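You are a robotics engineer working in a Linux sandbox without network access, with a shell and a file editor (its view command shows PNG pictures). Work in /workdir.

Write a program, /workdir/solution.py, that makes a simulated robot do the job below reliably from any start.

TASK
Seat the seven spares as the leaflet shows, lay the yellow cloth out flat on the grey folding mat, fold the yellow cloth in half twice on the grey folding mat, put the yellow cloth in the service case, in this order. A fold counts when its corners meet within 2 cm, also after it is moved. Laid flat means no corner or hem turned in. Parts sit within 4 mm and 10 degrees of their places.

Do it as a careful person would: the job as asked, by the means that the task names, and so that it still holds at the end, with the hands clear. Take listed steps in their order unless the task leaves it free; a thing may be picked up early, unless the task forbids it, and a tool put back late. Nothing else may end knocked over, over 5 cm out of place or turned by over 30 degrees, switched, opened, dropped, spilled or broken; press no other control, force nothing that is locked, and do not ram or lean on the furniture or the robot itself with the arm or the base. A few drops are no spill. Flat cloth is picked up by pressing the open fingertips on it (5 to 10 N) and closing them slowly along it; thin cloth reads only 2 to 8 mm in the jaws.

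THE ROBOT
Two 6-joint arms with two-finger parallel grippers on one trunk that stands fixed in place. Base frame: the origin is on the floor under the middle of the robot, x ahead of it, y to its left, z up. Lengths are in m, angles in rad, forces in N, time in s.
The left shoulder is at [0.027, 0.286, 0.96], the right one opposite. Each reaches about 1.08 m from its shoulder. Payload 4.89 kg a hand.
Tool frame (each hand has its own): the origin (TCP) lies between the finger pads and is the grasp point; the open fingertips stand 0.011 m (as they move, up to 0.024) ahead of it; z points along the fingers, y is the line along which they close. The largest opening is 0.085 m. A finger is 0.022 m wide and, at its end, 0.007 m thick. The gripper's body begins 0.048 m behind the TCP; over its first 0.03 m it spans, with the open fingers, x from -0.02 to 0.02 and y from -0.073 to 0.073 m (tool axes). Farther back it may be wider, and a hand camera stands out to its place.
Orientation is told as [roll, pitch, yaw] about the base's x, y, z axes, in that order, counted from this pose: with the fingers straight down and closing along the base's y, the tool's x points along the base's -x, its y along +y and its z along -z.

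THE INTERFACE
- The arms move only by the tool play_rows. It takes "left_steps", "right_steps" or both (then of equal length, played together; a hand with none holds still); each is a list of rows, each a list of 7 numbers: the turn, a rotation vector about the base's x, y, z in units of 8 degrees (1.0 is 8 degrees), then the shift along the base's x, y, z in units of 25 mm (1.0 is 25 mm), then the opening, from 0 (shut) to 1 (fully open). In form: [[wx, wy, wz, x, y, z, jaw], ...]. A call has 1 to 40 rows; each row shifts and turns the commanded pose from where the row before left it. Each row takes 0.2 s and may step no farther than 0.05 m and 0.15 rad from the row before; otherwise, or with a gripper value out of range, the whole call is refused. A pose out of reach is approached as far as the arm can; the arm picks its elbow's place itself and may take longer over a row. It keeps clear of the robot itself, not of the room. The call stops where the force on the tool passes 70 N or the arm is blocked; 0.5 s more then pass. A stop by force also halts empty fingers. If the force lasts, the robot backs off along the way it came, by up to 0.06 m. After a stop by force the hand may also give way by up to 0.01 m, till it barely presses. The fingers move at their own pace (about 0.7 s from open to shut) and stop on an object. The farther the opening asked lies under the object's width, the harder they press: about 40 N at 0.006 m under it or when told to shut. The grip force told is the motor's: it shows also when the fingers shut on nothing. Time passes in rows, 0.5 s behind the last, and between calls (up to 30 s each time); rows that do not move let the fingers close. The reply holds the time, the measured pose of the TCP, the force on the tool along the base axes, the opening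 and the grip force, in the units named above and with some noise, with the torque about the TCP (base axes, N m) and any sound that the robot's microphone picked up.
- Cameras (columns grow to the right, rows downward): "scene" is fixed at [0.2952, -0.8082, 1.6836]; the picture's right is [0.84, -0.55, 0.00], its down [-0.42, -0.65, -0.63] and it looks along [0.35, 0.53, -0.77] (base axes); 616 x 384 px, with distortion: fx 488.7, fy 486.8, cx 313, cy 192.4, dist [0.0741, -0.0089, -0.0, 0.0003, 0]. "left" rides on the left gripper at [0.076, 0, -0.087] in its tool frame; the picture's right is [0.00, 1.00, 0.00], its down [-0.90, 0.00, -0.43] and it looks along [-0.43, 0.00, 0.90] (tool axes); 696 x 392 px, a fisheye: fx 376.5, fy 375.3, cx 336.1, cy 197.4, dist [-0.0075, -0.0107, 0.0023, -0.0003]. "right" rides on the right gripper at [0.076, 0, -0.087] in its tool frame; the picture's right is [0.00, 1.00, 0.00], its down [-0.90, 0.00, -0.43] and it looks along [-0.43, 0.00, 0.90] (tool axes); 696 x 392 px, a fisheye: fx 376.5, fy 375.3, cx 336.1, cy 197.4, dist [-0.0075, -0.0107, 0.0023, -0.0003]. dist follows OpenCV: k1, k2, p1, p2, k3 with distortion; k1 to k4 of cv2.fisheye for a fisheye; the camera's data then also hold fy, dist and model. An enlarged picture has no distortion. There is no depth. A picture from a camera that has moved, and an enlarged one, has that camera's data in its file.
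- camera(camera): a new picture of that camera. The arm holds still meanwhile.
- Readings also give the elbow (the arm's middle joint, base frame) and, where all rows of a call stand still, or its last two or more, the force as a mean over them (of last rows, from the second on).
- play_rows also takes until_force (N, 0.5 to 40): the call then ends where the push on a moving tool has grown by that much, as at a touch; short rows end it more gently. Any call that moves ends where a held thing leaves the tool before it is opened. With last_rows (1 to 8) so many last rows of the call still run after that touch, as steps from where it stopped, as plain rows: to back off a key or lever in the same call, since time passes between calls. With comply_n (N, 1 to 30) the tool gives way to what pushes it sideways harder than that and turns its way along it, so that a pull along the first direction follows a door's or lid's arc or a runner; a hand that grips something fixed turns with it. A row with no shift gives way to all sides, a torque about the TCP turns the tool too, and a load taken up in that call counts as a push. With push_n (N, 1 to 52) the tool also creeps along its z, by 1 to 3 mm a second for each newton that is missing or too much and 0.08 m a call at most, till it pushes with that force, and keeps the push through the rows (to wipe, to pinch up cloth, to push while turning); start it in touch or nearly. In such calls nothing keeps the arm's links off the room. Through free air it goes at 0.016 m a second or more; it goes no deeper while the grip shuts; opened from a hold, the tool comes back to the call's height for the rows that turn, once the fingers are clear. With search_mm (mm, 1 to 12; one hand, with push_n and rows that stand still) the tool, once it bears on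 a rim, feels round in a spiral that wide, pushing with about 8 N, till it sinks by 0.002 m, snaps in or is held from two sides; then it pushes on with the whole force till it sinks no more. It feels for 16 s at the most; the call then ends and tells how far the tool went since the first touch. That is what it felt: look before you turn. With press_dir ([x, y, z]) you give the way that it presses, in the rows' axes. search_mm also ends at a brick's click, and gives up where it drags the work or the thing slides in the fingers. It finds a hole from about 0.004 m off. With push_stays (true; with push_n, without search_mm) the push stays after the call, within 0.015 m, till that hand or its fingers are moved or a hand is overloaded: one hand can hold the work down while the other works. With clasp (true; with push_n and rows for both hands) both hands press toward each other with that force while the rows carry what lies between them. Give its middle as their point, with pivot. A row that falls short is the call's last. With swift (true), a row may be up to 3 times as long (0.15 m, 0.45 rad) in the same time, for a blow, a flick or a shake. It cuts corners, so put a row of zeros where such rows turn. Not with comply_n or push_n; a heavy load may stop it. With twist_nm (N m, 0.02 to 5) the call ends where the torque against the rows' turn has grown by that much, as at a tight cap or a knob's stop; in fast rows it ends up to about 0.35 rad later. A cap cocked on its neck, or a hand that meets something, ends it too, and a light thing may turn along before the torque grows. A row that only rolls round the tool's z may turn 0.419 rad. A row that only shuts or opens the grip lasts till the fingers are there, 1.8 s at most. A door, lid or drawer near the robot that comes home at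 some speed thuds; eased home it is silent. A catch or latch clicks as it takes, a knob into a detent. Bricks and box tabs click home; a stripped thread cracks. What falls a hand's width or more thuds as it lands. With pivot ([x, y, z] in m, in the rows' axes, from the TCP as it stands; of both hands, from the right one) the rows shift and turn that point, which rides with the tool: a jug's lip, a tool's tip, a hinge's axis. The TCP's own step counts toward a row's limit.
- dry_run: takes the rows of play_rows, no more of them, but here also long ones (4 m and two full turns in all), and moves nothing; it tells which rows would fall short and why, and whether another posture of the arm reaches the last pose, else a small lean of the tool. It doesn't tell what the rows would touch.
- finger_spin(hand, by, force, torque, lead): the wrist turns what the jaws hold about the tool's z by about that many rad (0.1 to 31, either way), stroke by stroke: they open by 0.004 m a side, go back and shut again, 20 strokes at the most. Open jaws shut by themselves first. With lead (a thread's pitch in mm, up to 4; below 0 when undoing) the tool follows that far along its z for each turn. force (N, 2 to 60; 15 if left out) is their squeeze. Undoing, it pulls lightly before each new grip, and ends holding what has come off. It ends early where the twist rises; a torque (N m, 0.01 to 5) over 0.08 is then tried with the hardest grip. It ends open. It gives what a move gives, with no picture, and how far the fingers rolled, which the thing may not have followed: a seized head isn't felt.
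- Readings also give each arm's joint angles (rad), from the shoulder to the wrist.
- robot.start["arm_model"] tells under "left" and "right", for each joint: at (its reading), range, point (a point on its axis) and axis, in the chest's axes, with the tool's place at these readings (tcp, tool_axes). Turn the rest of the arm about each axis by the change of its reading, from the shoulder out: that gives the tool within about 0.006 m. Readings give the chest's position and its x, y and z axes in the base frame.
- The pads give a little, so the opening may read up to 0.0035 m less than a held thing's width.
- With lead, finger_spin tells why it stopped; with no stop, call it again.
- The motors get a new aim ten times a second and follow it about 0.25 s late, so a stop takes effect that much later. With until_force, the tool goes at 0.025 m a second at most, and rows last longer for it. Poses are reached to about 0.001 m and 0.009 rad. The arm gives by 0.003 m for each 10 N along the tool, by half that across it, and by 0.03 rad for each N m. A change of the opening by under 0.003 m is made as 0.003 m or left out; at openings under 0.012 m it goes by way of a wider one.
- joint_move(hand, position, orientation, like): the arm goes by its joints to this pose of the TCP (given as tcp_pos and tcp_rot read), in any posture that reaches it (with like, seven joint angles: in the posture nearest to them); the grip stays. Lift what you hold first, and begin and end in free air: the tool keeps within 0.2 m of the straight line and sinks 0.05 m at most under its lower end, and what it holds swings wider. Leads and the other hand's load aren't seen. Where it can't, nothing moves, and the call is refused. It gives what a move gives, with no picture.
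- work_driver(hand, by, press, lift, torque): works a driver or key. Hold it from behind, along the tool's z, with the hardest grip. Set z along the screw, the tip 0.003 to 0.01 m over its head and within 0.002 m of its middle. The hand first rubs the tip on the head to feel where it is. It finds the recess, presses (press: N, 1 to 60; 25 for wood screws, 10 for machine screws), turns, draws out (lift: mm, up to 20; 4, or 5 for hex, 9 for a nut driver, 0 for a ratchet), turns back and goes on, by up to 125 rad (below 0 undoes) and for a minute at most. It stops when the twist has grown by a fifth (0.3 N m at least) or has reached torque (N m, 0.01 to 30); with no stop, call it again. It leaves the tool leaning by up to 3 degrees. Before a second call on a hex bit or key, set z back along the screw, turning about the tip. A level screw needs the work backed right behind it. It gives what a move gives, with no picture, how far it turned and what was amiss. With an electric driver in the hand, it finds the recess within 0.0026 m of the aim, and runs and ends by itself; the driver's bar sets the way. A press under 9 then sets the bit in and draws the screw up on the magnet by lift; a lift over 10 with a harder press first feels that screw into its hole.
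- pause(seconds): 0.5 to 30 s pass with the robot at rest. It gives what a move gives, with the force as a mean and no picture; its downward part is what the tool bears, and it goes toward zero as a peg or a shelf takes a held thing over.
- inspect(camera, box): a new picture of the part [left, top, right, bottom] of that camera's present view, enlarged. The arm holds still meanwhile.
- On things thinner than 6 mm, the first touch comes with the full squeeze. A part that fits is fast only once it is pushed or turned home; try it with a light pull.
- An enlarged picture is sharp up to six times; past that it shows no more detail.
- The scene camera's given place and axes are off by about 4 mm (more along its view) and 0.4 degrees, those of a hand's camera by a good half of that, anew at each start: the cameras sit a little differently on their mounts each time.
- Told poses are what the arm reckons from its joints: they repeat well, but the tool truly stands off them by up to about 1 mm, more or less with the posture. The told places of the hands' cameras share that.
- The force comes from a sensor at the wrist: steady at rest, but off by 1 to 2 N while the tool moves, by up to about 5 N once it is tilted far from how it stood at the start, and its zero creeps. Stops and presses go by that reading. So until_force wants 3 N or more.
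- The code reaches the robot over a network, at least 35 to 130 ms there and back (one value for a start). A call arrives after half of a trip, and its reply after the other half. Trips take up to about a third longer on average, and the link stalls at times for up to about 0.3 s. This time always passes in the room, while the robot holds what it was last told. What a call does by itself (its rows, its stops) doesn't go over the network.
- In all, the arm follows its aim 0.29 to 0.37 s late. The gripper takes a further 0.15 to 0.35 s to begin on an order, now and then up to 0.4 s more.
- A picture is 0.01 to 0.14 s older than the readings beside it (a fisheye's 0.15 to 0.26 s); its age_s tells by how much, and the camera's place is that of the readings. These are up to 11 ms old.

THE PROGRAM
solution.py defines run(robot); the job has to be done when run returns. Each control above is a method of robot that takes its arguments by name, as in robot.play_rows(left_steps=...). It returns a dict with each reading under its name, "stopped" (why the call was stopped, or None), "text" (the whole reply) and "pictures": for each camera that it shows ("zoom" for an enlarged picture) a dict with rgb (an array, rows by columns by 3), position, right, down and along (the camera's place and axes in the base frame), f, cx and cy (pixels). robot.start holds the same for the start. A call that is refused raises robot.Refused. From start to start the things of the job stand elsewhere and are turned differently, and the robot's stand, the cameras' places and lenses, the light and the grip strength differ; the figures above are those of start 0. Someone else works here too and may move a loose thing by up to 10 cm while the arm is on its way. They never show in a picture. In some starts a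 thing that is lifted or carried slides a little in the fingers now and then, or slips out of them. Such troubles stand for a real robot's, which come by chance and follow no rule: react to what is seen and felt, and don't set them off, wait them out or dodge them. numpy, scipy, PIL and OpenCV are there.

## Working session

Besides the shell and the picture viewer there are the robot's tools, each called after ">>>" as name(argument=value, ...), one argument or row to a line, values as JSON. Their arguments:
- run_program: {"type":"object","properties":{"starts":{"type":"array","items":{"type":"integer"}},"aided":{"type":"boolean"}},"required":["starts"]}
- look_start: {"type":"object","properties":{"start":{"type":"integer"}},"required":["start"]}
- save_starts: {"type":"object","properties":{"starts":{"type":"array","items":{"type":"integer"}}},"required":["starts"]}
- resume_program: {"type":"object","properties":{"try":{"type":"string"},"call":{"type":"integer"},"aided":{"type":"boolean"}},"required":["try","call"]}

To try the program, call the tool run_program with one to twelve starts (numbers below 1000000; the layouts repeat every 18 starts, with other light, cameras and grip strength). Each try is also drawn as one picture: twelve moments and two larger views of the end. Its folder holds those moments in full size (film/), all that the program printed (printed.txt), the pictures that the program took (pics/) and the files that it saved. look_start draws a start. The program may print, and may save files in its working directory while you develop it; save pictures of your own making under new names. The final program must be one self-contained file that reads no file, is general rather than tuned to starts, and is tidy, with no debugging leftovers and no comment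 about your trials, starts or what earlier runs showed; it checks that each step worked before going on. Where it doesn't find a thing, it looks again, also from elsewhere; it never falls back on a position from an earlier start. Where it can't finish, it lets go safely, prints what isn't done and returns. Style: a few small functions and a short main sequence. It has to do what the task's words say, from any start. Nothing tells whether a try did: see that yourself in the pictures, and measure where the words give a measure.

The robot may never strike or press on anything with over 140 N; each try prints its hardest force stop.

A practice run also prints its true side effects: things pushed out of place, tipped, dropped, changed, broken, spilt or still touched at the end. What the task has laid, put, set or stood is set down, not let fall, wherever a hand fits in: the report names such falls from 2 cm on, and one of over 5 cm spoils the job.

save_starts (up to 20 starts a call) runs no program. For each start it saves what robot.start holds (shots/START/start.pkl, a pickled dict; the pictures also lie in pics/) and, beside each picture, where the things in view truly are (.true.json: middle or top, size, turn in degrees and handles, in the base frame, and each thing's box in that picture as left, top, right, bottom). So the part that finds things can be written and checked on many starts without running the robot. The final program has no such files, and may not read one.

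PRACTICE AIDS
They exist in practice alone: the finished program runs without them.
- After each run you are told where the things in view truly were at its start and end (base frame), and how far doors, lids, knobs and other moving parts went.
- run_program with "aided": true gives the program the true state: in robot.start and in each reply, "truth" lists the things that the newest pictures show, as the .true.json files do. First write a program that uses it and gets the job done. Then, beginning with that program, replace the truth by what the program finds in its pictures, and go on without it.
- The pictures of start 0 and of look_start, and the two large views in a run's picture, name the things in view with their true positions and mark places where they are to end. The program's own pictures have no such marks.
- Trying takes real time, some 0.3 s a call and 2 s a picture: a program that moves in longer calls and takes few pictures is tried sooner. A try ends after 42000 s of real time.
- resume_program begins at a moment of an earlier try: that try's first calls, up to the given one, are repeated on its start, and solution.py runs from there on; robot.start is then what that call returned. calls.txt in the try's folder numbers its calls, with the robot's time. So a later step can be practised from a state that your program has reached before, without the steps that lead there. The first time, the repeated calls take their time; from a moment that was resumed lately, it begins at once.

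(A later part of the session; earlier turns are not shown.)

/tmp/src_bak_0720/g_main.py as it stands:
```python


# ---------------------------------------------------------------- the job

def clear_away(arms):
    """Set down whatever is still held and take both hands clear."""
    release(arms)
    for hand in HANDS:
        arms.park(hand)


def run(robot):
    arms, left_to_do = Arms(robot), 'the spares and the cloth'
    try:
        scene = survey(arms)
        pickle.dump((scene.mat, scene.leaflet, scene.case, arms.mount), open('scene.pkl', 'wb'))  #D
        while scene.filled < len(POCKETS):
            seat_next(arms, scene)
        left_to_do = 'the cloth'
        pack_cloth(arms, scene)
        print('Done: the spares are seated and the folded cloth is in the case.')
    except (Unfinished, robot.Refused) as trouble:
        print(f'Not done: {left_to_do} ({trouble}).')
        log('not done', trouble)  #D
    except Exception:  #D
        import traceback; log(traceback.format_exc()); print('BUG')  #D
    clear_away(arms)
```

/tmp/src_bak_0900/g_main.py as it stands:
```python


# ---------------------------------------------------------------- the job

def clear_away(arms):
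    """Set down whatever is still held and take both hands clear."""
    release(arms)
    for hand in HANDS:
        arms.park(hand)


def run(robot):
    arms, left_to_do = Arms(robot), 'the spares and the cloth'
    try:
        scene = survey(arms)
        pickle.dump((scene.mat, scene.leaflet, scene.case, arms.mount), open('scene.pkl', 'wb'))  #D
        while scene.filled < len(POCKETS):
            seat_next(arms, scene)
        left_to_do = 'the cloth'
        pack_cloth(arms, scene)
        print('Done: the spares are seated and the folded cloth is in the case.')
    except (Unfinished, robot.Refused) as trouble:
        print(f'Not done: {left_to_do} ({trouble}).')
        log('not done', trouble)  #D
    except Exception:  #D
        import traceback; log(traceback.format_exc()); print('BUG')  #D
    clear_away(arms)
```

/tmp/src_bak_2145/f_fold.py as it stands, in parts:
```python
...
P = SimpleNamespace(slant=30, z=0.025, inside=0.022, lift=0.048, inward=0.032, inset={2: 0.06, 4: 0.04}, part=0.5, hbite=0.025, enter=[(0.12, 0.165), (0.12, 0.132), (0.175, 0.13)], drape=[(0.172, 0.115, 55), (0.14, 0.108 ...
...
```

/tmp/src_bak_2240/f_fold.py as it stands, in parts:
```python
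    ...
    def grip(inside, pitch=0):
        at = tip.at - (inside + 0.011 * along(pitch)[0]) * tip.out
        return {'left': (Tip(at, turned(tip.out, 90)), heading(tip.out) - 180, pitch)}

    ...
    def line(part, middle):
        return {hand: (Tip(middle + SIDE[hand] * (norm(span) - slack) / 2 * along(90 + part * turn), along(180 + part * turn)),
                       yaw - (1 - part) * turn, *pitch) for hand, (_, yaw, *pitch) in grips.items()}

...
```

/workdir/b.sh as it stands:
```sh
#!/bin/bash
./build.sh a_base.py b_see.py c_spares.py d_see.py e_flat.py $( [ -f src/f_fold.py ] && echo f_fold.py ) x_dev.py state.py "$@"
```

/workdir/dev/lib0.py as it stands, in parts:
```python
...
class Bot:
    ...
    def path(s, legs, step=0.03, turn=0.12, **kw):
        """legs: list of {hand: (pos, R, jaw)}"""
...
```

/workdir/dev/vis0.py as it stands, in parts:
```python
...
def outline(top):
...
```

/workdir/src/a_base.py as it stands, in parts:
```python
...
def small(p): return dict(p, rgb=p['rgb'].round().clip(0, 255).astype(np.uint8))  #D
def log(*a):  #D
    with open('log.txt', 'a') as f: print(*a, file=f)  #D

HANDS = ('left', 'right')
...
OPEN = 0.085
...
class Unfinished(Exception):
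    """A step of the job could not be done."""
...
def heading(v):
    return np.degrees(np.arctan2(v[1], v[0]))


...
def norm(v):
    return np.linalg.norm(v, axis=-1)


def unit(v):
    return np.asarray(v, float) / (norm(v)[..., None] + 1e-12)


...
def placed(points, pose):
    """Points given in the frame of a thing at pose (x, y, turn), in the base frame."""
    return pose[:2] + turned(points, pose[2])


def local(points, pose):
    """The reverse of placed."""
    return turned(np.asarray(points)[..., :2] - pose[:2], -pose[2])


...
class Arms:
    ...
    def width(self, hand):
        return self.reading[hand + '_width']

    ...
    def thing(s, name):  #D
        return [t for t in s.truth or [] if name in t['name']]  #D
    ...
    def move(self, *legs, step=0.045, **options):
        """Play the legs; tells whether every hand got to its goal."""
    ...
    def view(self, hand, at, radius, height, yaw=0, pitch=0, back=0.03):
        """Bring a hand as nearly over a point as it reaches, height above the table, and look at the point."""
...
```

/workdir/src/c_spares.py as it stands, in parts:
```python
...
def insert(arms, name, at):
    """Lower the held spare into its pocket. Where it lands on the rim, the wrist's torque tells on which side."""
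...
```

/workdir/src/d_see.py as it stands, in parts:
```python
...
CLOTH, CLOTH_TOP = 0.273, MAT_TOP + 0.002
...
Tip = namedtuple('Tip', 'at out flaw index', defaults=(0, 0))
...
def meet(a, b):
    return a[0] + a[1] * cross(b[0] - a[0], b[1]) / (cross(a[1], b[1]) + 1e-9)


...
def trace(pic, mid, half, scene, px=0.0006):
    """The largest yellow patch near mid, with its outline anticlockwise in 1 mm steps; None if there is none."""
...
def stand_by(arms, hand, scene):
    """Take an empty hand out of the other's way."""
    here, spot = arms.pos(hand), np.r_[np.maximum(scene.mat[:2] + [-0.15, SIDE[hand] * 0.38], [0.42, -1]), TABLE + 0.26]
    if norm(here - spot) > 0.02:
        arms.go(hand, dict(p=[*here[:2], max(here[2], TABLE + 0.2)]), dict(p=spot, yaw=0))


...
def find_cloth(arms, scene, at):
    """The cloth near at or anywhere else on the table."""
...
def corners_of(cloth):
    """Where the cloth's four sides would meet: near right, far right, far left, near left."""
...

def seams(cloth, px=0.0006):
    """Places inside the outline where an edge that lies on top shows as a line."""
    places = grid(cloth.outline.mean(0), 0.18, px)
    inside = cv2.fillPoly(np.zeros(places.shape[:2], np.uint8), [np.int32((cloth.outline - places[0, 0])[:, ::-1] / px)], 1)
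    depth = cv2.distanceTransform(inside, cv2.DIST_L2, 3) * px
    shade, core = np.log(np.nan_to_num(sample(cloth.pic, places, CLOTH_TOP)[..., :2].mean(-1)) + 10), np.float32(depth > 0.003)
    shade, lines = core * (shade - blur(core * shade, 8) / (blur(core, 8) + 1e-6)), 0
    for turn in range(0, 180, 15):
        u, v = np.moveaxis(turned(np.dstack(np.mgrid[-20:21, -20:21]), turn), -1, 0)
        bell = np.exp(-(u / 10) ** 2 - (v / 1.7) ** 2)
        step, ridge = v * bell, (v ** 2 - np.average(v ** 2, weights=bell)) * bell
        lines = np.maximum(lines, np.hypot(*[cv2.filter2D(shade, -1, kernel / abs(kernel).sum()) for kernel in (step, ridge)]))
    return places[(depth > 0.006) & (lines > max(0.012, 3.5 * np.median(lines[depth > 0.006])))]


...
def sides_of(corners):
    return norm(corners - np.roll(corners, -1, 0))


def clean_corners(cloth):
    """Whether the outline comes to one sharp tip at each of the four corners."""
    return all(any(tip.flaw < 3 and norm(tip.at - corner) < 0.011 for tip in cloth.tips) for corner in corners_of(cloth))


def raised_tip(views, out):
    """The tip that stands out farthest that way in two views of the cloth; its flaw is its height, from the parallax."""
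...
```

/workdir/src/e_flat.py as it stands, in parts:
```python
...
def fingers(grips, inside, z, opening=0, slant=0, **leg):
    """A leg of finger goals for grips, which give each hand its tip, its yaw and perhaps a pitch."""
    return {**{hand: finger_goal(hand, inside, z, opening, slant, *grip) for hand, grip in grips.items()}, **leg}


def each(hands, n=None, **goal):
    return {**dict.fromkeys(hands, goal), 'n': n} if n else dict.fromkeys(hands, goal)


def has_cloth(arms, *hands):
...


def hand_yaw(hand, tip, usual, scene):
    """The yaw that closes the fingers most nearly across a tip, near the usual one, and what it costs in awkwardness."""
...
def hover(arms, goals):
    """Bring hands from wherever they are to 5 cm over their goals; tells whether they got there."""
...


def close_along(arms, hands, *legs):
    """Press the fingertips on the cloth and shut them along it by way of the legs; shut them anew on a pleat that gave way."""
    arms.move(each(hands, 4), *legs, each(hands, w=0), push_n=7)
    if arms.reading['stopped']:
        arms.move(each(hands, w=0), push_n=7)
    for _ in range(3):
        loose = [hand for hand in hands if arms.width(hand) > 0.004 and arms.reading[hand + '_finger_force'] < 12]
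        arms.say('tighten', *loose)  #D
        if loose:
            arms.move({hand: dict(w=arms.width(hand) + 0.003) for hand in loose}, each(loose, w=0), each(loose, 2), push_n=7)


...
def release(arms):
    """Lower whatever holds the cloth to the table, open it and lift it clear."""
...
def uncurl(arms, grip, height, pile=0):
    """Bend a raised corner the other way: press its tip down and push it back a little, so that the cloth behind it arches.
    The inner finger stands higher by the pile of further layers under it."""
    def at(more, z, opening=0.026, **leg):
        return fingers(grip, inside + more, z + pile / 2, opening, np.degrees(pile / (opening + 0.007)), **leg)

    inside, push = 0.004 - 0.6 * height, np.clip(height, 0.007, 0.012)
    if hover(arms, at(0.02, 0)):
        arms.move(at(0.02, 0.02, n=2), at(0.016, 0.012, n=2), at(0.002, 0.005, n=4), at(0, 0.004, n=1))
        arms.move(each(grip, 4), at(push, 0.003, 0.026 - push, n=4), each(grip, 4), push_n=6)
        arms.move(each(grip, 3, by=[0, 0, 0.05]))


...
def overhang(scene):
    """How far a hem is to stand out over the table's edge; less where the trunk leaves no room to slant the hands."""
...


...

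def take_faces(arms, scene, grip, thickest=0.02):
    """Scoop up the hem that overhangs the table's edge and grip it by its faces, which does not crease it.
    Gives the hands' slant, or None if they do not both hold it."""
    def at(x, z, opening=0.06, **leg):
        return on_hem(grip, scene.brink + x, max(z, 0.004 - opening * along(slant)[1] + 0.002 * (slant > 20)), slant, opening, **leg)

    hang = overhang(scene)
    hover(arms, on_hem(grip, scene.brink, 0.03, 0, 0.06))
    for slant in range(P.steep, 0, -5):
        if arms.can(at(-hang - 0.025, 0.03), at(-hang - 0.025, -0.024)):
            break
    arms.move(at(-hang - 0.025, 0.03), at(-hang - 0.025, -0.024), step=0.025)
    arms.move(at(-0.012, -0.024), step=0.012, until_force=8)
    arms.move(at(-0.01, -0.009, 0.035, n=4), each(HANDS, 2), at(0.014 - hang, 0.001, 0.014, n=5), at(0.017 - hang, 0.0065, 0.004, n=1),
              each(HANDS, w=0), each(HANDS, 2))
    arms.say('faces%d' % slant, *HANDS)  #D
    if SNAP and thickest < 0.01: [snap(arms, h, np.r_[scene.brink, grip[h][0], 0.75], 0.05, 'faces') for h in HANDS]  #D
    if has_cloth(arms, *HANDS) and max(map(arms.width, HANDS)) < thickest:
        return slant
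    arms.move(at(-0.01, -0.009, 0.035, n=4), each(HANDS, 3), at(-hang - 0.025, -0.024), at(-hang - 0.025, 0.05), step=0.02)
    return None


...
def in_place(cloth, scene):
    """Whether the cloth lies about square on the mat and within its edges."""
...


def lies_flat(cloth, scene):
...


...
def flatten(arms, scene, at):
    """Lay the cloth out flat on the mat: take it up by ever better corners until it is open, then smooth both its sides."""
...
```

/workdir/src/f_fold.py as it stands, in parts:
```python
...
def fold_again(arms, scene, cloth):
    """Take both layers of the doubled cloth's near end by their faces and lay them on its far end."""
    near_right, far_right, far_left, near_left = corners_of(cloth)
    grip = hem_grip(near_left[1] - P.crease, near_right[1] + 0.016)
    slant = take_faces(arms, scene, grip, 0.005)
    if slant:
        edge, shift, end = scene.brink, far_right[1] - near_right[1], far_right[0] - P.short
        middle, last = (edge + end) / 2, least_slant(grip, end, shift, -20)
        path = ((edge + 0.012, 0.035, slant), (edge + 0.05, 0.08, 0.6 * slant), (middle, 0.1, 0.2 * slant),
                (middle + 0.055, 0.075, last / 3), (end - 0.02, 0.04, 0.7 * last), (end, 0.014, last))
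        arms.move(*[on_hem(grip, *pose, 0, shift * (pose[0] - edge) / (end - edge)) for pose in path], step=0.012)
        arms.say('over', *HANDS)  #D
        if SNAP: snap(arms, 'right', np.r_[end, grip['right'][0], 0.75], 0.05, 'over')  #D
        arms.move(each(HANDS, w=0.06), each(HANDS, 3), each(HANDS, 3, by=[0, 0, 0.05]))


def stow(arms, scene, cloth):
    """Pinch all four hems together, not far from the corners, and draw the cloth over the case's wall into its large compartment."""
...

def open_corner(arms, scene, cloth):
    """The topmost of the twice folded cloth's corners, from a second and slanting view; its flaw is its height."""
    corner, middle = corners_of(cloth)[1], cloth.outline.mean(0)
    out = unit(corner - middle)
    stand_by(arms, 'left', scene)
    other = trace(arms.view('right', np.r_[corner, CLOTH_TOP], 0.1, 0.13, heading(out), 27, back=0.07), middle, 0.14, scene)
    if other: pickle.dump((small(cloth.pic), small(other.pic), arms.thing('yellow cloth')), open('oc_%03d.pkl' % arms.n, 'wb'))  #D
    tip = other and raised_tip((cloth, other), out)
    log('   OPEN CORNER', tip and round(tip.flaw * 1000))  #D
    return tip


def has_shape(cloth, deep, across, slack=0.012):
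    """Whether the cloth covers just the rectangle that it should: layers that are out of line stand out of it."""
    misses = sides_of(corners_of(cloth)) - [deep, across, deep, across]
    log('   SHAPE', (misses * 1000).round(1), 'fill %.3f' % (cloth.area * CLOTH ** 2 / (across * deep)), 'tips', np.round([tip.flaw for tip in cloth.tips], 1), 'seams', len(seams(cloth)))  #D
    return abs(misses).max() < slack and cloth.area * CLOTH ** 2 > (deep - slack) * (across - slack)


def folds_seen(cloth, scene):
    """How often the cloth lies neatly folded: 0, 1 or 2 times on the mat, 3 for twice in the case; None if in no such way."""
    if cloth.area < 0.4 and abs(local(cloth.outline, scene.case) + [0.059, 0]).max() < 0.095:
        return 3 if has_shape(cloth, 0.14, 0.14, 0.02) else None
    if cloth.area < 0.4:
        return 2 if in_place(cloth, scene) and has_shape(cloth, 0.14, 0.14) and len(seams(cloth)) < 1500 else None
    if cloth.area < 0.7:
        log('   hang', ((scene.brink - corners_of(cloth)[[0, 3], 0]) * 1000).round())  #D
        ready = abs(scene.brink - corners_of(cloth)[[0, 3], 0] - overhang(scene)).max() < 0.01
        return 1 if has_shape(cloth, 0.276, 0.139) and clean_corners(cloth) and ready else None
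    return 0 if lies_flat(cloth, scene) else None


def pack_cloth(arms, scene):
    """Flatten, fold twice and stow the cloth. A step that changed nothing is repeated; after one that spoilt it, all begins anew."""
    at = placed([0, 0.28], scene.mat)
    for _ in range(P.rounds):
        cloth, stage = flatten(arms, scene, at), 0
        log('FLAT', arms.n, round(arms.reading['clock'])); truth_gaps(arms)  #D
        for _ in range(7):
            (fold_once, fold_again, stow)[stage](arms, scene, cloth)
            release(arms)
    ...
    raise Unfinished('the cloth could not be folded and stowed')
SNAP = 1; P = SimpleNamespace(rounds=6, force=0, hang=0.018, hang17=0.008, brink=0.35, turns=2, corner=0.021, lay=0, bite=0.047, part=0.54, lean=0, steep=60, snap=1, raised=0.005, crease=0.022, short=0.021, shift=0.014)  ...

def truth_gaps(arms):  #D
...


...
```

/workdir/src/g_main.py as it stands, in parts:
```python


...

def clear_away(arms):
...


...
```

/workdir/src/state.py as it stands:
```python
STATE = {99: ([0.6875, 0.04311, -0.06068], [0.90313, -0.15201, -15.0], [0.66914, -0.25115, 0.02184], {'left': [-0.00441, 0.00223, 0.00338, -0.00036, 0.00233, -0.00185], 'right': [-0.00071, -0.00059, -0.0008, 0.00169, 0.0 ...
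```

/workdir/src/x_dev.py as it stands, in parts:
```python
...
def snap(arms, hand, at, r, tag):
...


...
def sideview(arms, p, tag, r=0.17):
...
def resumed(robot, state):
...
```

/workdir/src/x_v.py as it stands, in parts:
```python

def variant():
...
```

```bash
cd /workdir && cat > /tmp/ed.py <<'E'
def sub(f,a,b,n=1):
    s=open('/workdir/src/'+f).read(); assert s.count(a)>=1,(f,a); open('/workdir/src/'+f,'w').write(s.replace(a,b) if n==0 else s.replace(a,b,n))
E
python3 - <<'E'
import sys; sys.path.insert(0,'/tmp')
from ed import sub
sub('e_flat.py','''    if arms.reading['stopped']:
        arms.move(each(hands, w=0), push_n=7)
''','''    if arms.reading['stopped'] and min(map(arms.width, hands)) > 0.016:
        arms.jaw.update({hand: arms.width(hand) for hand in hands})
        arms.move(each(hands, 2), each(hands, 5, w=0.014), each(hands, w=0), push_n=7)
    if arms.reading['stopped']:
        arms.move(each(hands, w=0), push_n=7)
''')
sub('e_flat.py','''    The inner finger stands higher by the pile of further layers under it."""
    def at(more, z, opening=0.026, **leg):
        return fingers(grip, inside + more, z + pile / 2, opening, np.degrees(pile / (opening + 0.007)), **leg)

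    inside, push = 0.004 - 0.6 * height, np.clip(height, 0.007, 0.012)
    if hover(arms, at(0.02, 0)):
        arms.move(at(0.02, 0.02, n=2), at(0.016, 0.012, n=2), at(0.002, 0.005, n=4), at(0, 0.004, n=1))
        arms.move(each(grip, 4), at(push, 0.003, 0.026 - push, n=4), each(grip, 4), push_n=6)
''','''    A single layer stretches outward as it goes down; one that lies on a pile of others hardly does."""
    def at(more, z, opening=0.026, **leg):
        return fingers(grip, inside + more, z + pile, opening + pile, **leg)

    inside, push = 0.003 if pile else 0.004 - 0.6 * height, np.clip(height, 0.007, 0.012)
    if hover(arms, at(0.02, 0)):
        arms.move(at(0.02, 0.02, n=2), at(0.016, 0.012, n=2), at(0.002, 0.005, n=4), at(0, 0.004, n=1))
        arms.move(each(grip, 4), at(push, 0.003, 0.026 - push, n=4), each(grip, 4), push_n=6)
''')
sub('e_flat.py','''def take_faces(arms, scene, grip, thickest=0.02):
    """Scoop up the hem that overhangs the table's edge and grip it by its faces, which does not crease it.
    Gives the hands' slant, or None if they do not both hold it."""''','''def take_faces(arms, scene, grip, thinnest=0, thickest=0.02):
    """Scoop up the hem that overhangs the table's edge and grip it by its faces, which does not crease it.
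    Gives the hands' slant, or None if they do not both hold as much cloth as they should."""''')
sub('e_flat.py',"if has_cloth(arms, *HANDS) and max(map(arms.width, HANDS)) < thickest:","if has_cloth(arms, *HANDS) and all(thinnest < arms.width(hand) < thickest for hand in HANDS):")
sub('e_flat.py',"    if SNAP and thickest < 0.01: [snap(arms, h, np.r_[scene.brink, grip[h][0], 0.75], 0.05, 'faces') for h in HANDS]  #D\n","")
sub('f_fold.py',"take_faces(arms, scene, grip, 0.005)","take_faces(arms, scene, grip, 0.0018, 0.005)")
sub('f_fold.py',"        if SNAP: snap(arms, 'right', np.r_[end, grip['right'][0], 0.75], 0.05, 'over')  #D\n","")
sub('d_see.py','''def seams(cloth, px=0.0006):
    """Places inside the outline where an edge that lies on top shows as a line."""''','''def seams(cloth, margin=0.006, px=0.0006):
    """Places well inside the outline where an edge that lies on top shows as a line."""''')
sub('d_see.py',"return places[(depth > 0.006) & (lines > max(0.012, 3.5 * np.median(lines[depth > 0.006])))]","return places[(depth > margin) & (lines > max(0.012, 3.5 * np.median(lines[depth > margin])))]")
sub('d_see.py',"def clean_corners(cloth):","def clean_corners(cloth, slack=0.011):")
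sub('d_see.py',"norm(tip.at - corner) < 0.011 for","norm(tip.at - corner) < slack for")
s=open('src/f_fold.py').read()
a=s.index('def open_corner'); b=s.index('SNAP = 1; P')
s=s[:a]+'''def open_corner(arms, scene, cloth):
    """The topmost of the twice folded cloth's corners, from a second and slanting view; its flaw is its height."""
    corner, middle = corners_of(cloth)[1], cloth.outline.mean(0)
    out = unit(corner - middle)
    stand_by(arms, 'left', scene)
    other = trace(arms.view('right', np.r_[corner, CLOTH_TOP], 0.1, 0.13, heading(out), 27, back=0.07), middle, 0.14, scene)
    if other: pickle.dump((small(cloth.pic), small(other.pic), arms.thing('yellow cloth')), open('oc_%03d.pkl' % arms.n, 'wb'))  #D
    tip = raised_tip((cloth, other), out) if other else Tip(corner, out, 0.02)
    log('   OPEN CORNER', tip and round(tip.flaw * 1000)); truth_gaps(arms)  #D
    return tip


def close_corner(arms, scene, cloth):
    """Press the twice folded cloth's corners together while the top one stands up; gives the cloth, and whether they then meet."""
    for limit in 0.013, 0.015, 0.016, 0.017:
        tip = open_corner(arms, scene, cloth)
        yaw, cost = hand_yaw('right', tip, 45, scene)
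        if tip.flaw < limit or limit == 0.017 or cost > 6:
            return cloth, tip.flaw < 0.017
        log('   PRESS', yaw, cost)  #D
        uncurl(arms, {'right': (tip, yaw)}, tip.flaw, 0.004)
        cloth = find_cloth(arms, scene, cloth.outline.mean(0))


def has_shape(cloth, deep, across, slack=0.012):
    """Whether the cloth covers just the rectangle that it should: layers that are out of line stand out of it."""
    misses = sides_of(corners_of(cloth)) - [deep, across, deep, across]
    log('   SHAPE', (misses * 1000).round(1), 'fill %.3f' % (cloth.area * CLOTH ** 2 / (across * deep)), 'tips', np.round([tip.flaw for tip in cloth.tips], 1), 'seams', len(seams(cloth, 0.012)), (norm(seams(cloth, 0.012) - corners_of(cloth)[1]) < 0.06).sum())  #D
    return abs(misses).max() < slack and cloth.area * CLOTH ** 2 > (deep - slack) * (across - slack)


def even_top(cloth):
    """Whether the top layer reaches the outline all round, above all at the open corner."""
    marks = seams(cloth, 0.012)
    return len(marks) < 1500 and (norm(marks - corners_of(cloth)[1]) < 0.06).sum() < 75


def folds_seen(cloth, scene):
    """How often the cloth lies neatly folded: 0, 1 or 2 times on the mat, 3 for twice in the case; None if in no such way."""
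    if cloth.area < 0.4 and abs(local(cloth.outline, scene.case) + [0.059, 0]).max() < 0.095:
        return 3 if has_shape(cloth, 0.14, 0.14, 0.02) and even_top(cloth) else None
    if cloth.area < 0.4:
        return 2 if in_place(cloth, scene) and has_shape(cloth, 0.14, 0.14) and even_top(cloth) else None
    if cloth.area < 0.7:
        log('   hang', ((scene.brink - corners_of(cloth)[[0, 3], 0]) * 1000).round())  #D
        ready = abs(scene.brink - corners_of(cloth)[[0, 3], 0] - overhang(scene)).max() < 0.01
        return 1 if has_shape(cloth, 0.276, 0.139) and clean_corners(cloth, 0.013) and ready else None
    return 0 if lies_flat(cloth, scene) else None


def pack_cloth(arms, scene):
    """Flatten, fold twice and stow the cloth. A step that changed nothing is repeated; after one that spoilt it, all begins anew."""
    at, ends = placed([0, 0.28], scene.mat), ([-0.1, -0.05], [-0.03, -0.05])
    for _ in range(P.rounds):
        cloth, stage = flatten(arms, scene, at), 0
        log('FLAT', arms.n, round(arms.reading['clock'])); truth_gaps(arms)  #D
        for _ in range(7):
            (fold_once, fold_again, stow)[stage](arms, scene, cloth)
            release(arms)
            cloth, closed = find_cloth(arms, scene, placed(ends[stage], scene.mat) if stage < 2 else placed([-0.059, 0], scene.case)), True
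            if stage and cloth.area < 0.3:
                cloth, closed = close_corner(arms, scene, cloth)
            seen, at = folds_seen(cloth, scene) if closed else None, cloth.outline.mean(0)
            log(('FOLD1', 'FOLD2', 'STOW')[stage], seen, arms.n, round(arms.reading['clock'])); truth_gaps(arms)  #D
            if SNAP: sideview(arms, np.r_[at, 0.75], 'f%d' % stage, 0.15 if stage == 0 else 0.1)  #D
            if seen not in (stage, stage + 1):
                break
            if seen == 3:
                return
            stage = seen
    raise Unfinished('the cloth could not be folded and stowed')
'''+s[b:]
open('src/f_fold.py','w').write(s)
E
cat > src/m_h3.py <<'E'


def run(robot):
    try:
        vars(P).update(vars(variant()))
        arms, scene = resumed(robot, STATE[P.s])
        stand_by(arms, 'left', scene)
        if P.stow:
            cloth = find_cloth(arms, scene, placed([-0.03, -0.05], scene.mat)); stow(arms, scene, cloth); release(arms)
        cloth = find_cloth(arms, scene, placed([-0.059, 0], scene.case)); truth_gaps(arms)
        cloth, closed = close_corner(arms, scene, cloth)
        log('RESULT', closed, folds_seen(cloth, scene)); truth_gaps(arms)
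        sideview(arms, np.r_[placed([-0.03, -0.04], scene.case), 0.75], 'case', 0.07)
    except Exception:
        import traceback; log(traceback.format_exc()); print('BUG')
E
./b.sh x_v.py m_h3.py; echo "s=146, stow=0" > queue.txt; tail -5 runs/133_start146/calls.txt | cut -c1-150; grep -n "^STOW" runs/133_start146/log.txt
```

```text
1752 solution.py
450 813.3 s pause
451 813.4 s inspect
452 814.2 s inspect
453 816.2 s play_rows
454 819.1 s play_rows
192:STOW 3 451 813
```

>>> resume_program(
  try="133_start146",
  call=451,
  aided=true,
)

```text
start 146: the program ran to its end; ended at 840 s after 20 calls; force stops 0; side effects: none; picture: runs/146_start146/film.png
truly, at the start (base frame, m): oil bottle middle [0.721, -0.407, 0.782], turned 119.0 degrees; grease pot middle [0.813, -0.306, 0.762], turned 61.0 degrees; filter cartridge middle [0.666, -0.455, 0.764], turned -89.0 degrees; spare relay middle [0.461, -0.425, 0.762], turned 104.0 degrees; shock absorber middle [0.487, -0.337, 0.77], turned 34.0 degrees; suction cup middle [0.615, -0.368, 0.761], turned 58.0 degrees; suction cup middle [0.552, -0.362, 0.761], turned -19.0 degrees; yellow cloth middle [0.602, 0.428, 0.756], its own corners [[0.614, 0.514, 0.741], [0.58, 0.437, 0.741], [0.576, 0.295, 0.743], [0.517, 0.453, 0.744]], 29% lying open; grey folding mat top [0.638, 0.143, 0.742], turned -90.0 degrees; case top [0.561, -0.15, 0.744], turned -90.0 degrees; service case middle [0.62, -0.15, 0.752], turned -90.0 degrees
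truly, at the end (base frame, m): oil bottle middle [0.742, -0.087, 0.786], turned 59.0 degrees; grease pot middle [0.738, -0.148, 0.766], turned -8.0 degrees; filter cartridge middle [0.742, -0.21, 0.768], turned -89.0 degrees; spare relay middle [0.684, -0.127, 0.766], turned 1.0 degrees; shock absorber middle [0.684, -0.174, 0.774], turned 34.0 degrees; suction cup middle [0.687, -0.218, 0.765], turned -22.0 degrees; suction cup middle [0.687, -0.08, 0.765], turned -80.0 degrees; yellow cloth middle [0.566, -0.167, 0.749], its own corners [[0.624, -0.232, 0.748], [0.61, -0.229, 0.745], [0.618, -0.231, 0.745], [0.627, -0.231, 0.745]], 25% lying open; grey folding mat top [0.638, 0.143, 0.742], turned -90.0 degrees; case top [0.561, -0.15, 0.744], turned -90.0 degrees; service case middle [0.62, -0.15, 0.752], turned -90.0 degrees; yellow plug middle [0.612, 0.814, 0.747], turned -90.0 degrees
```

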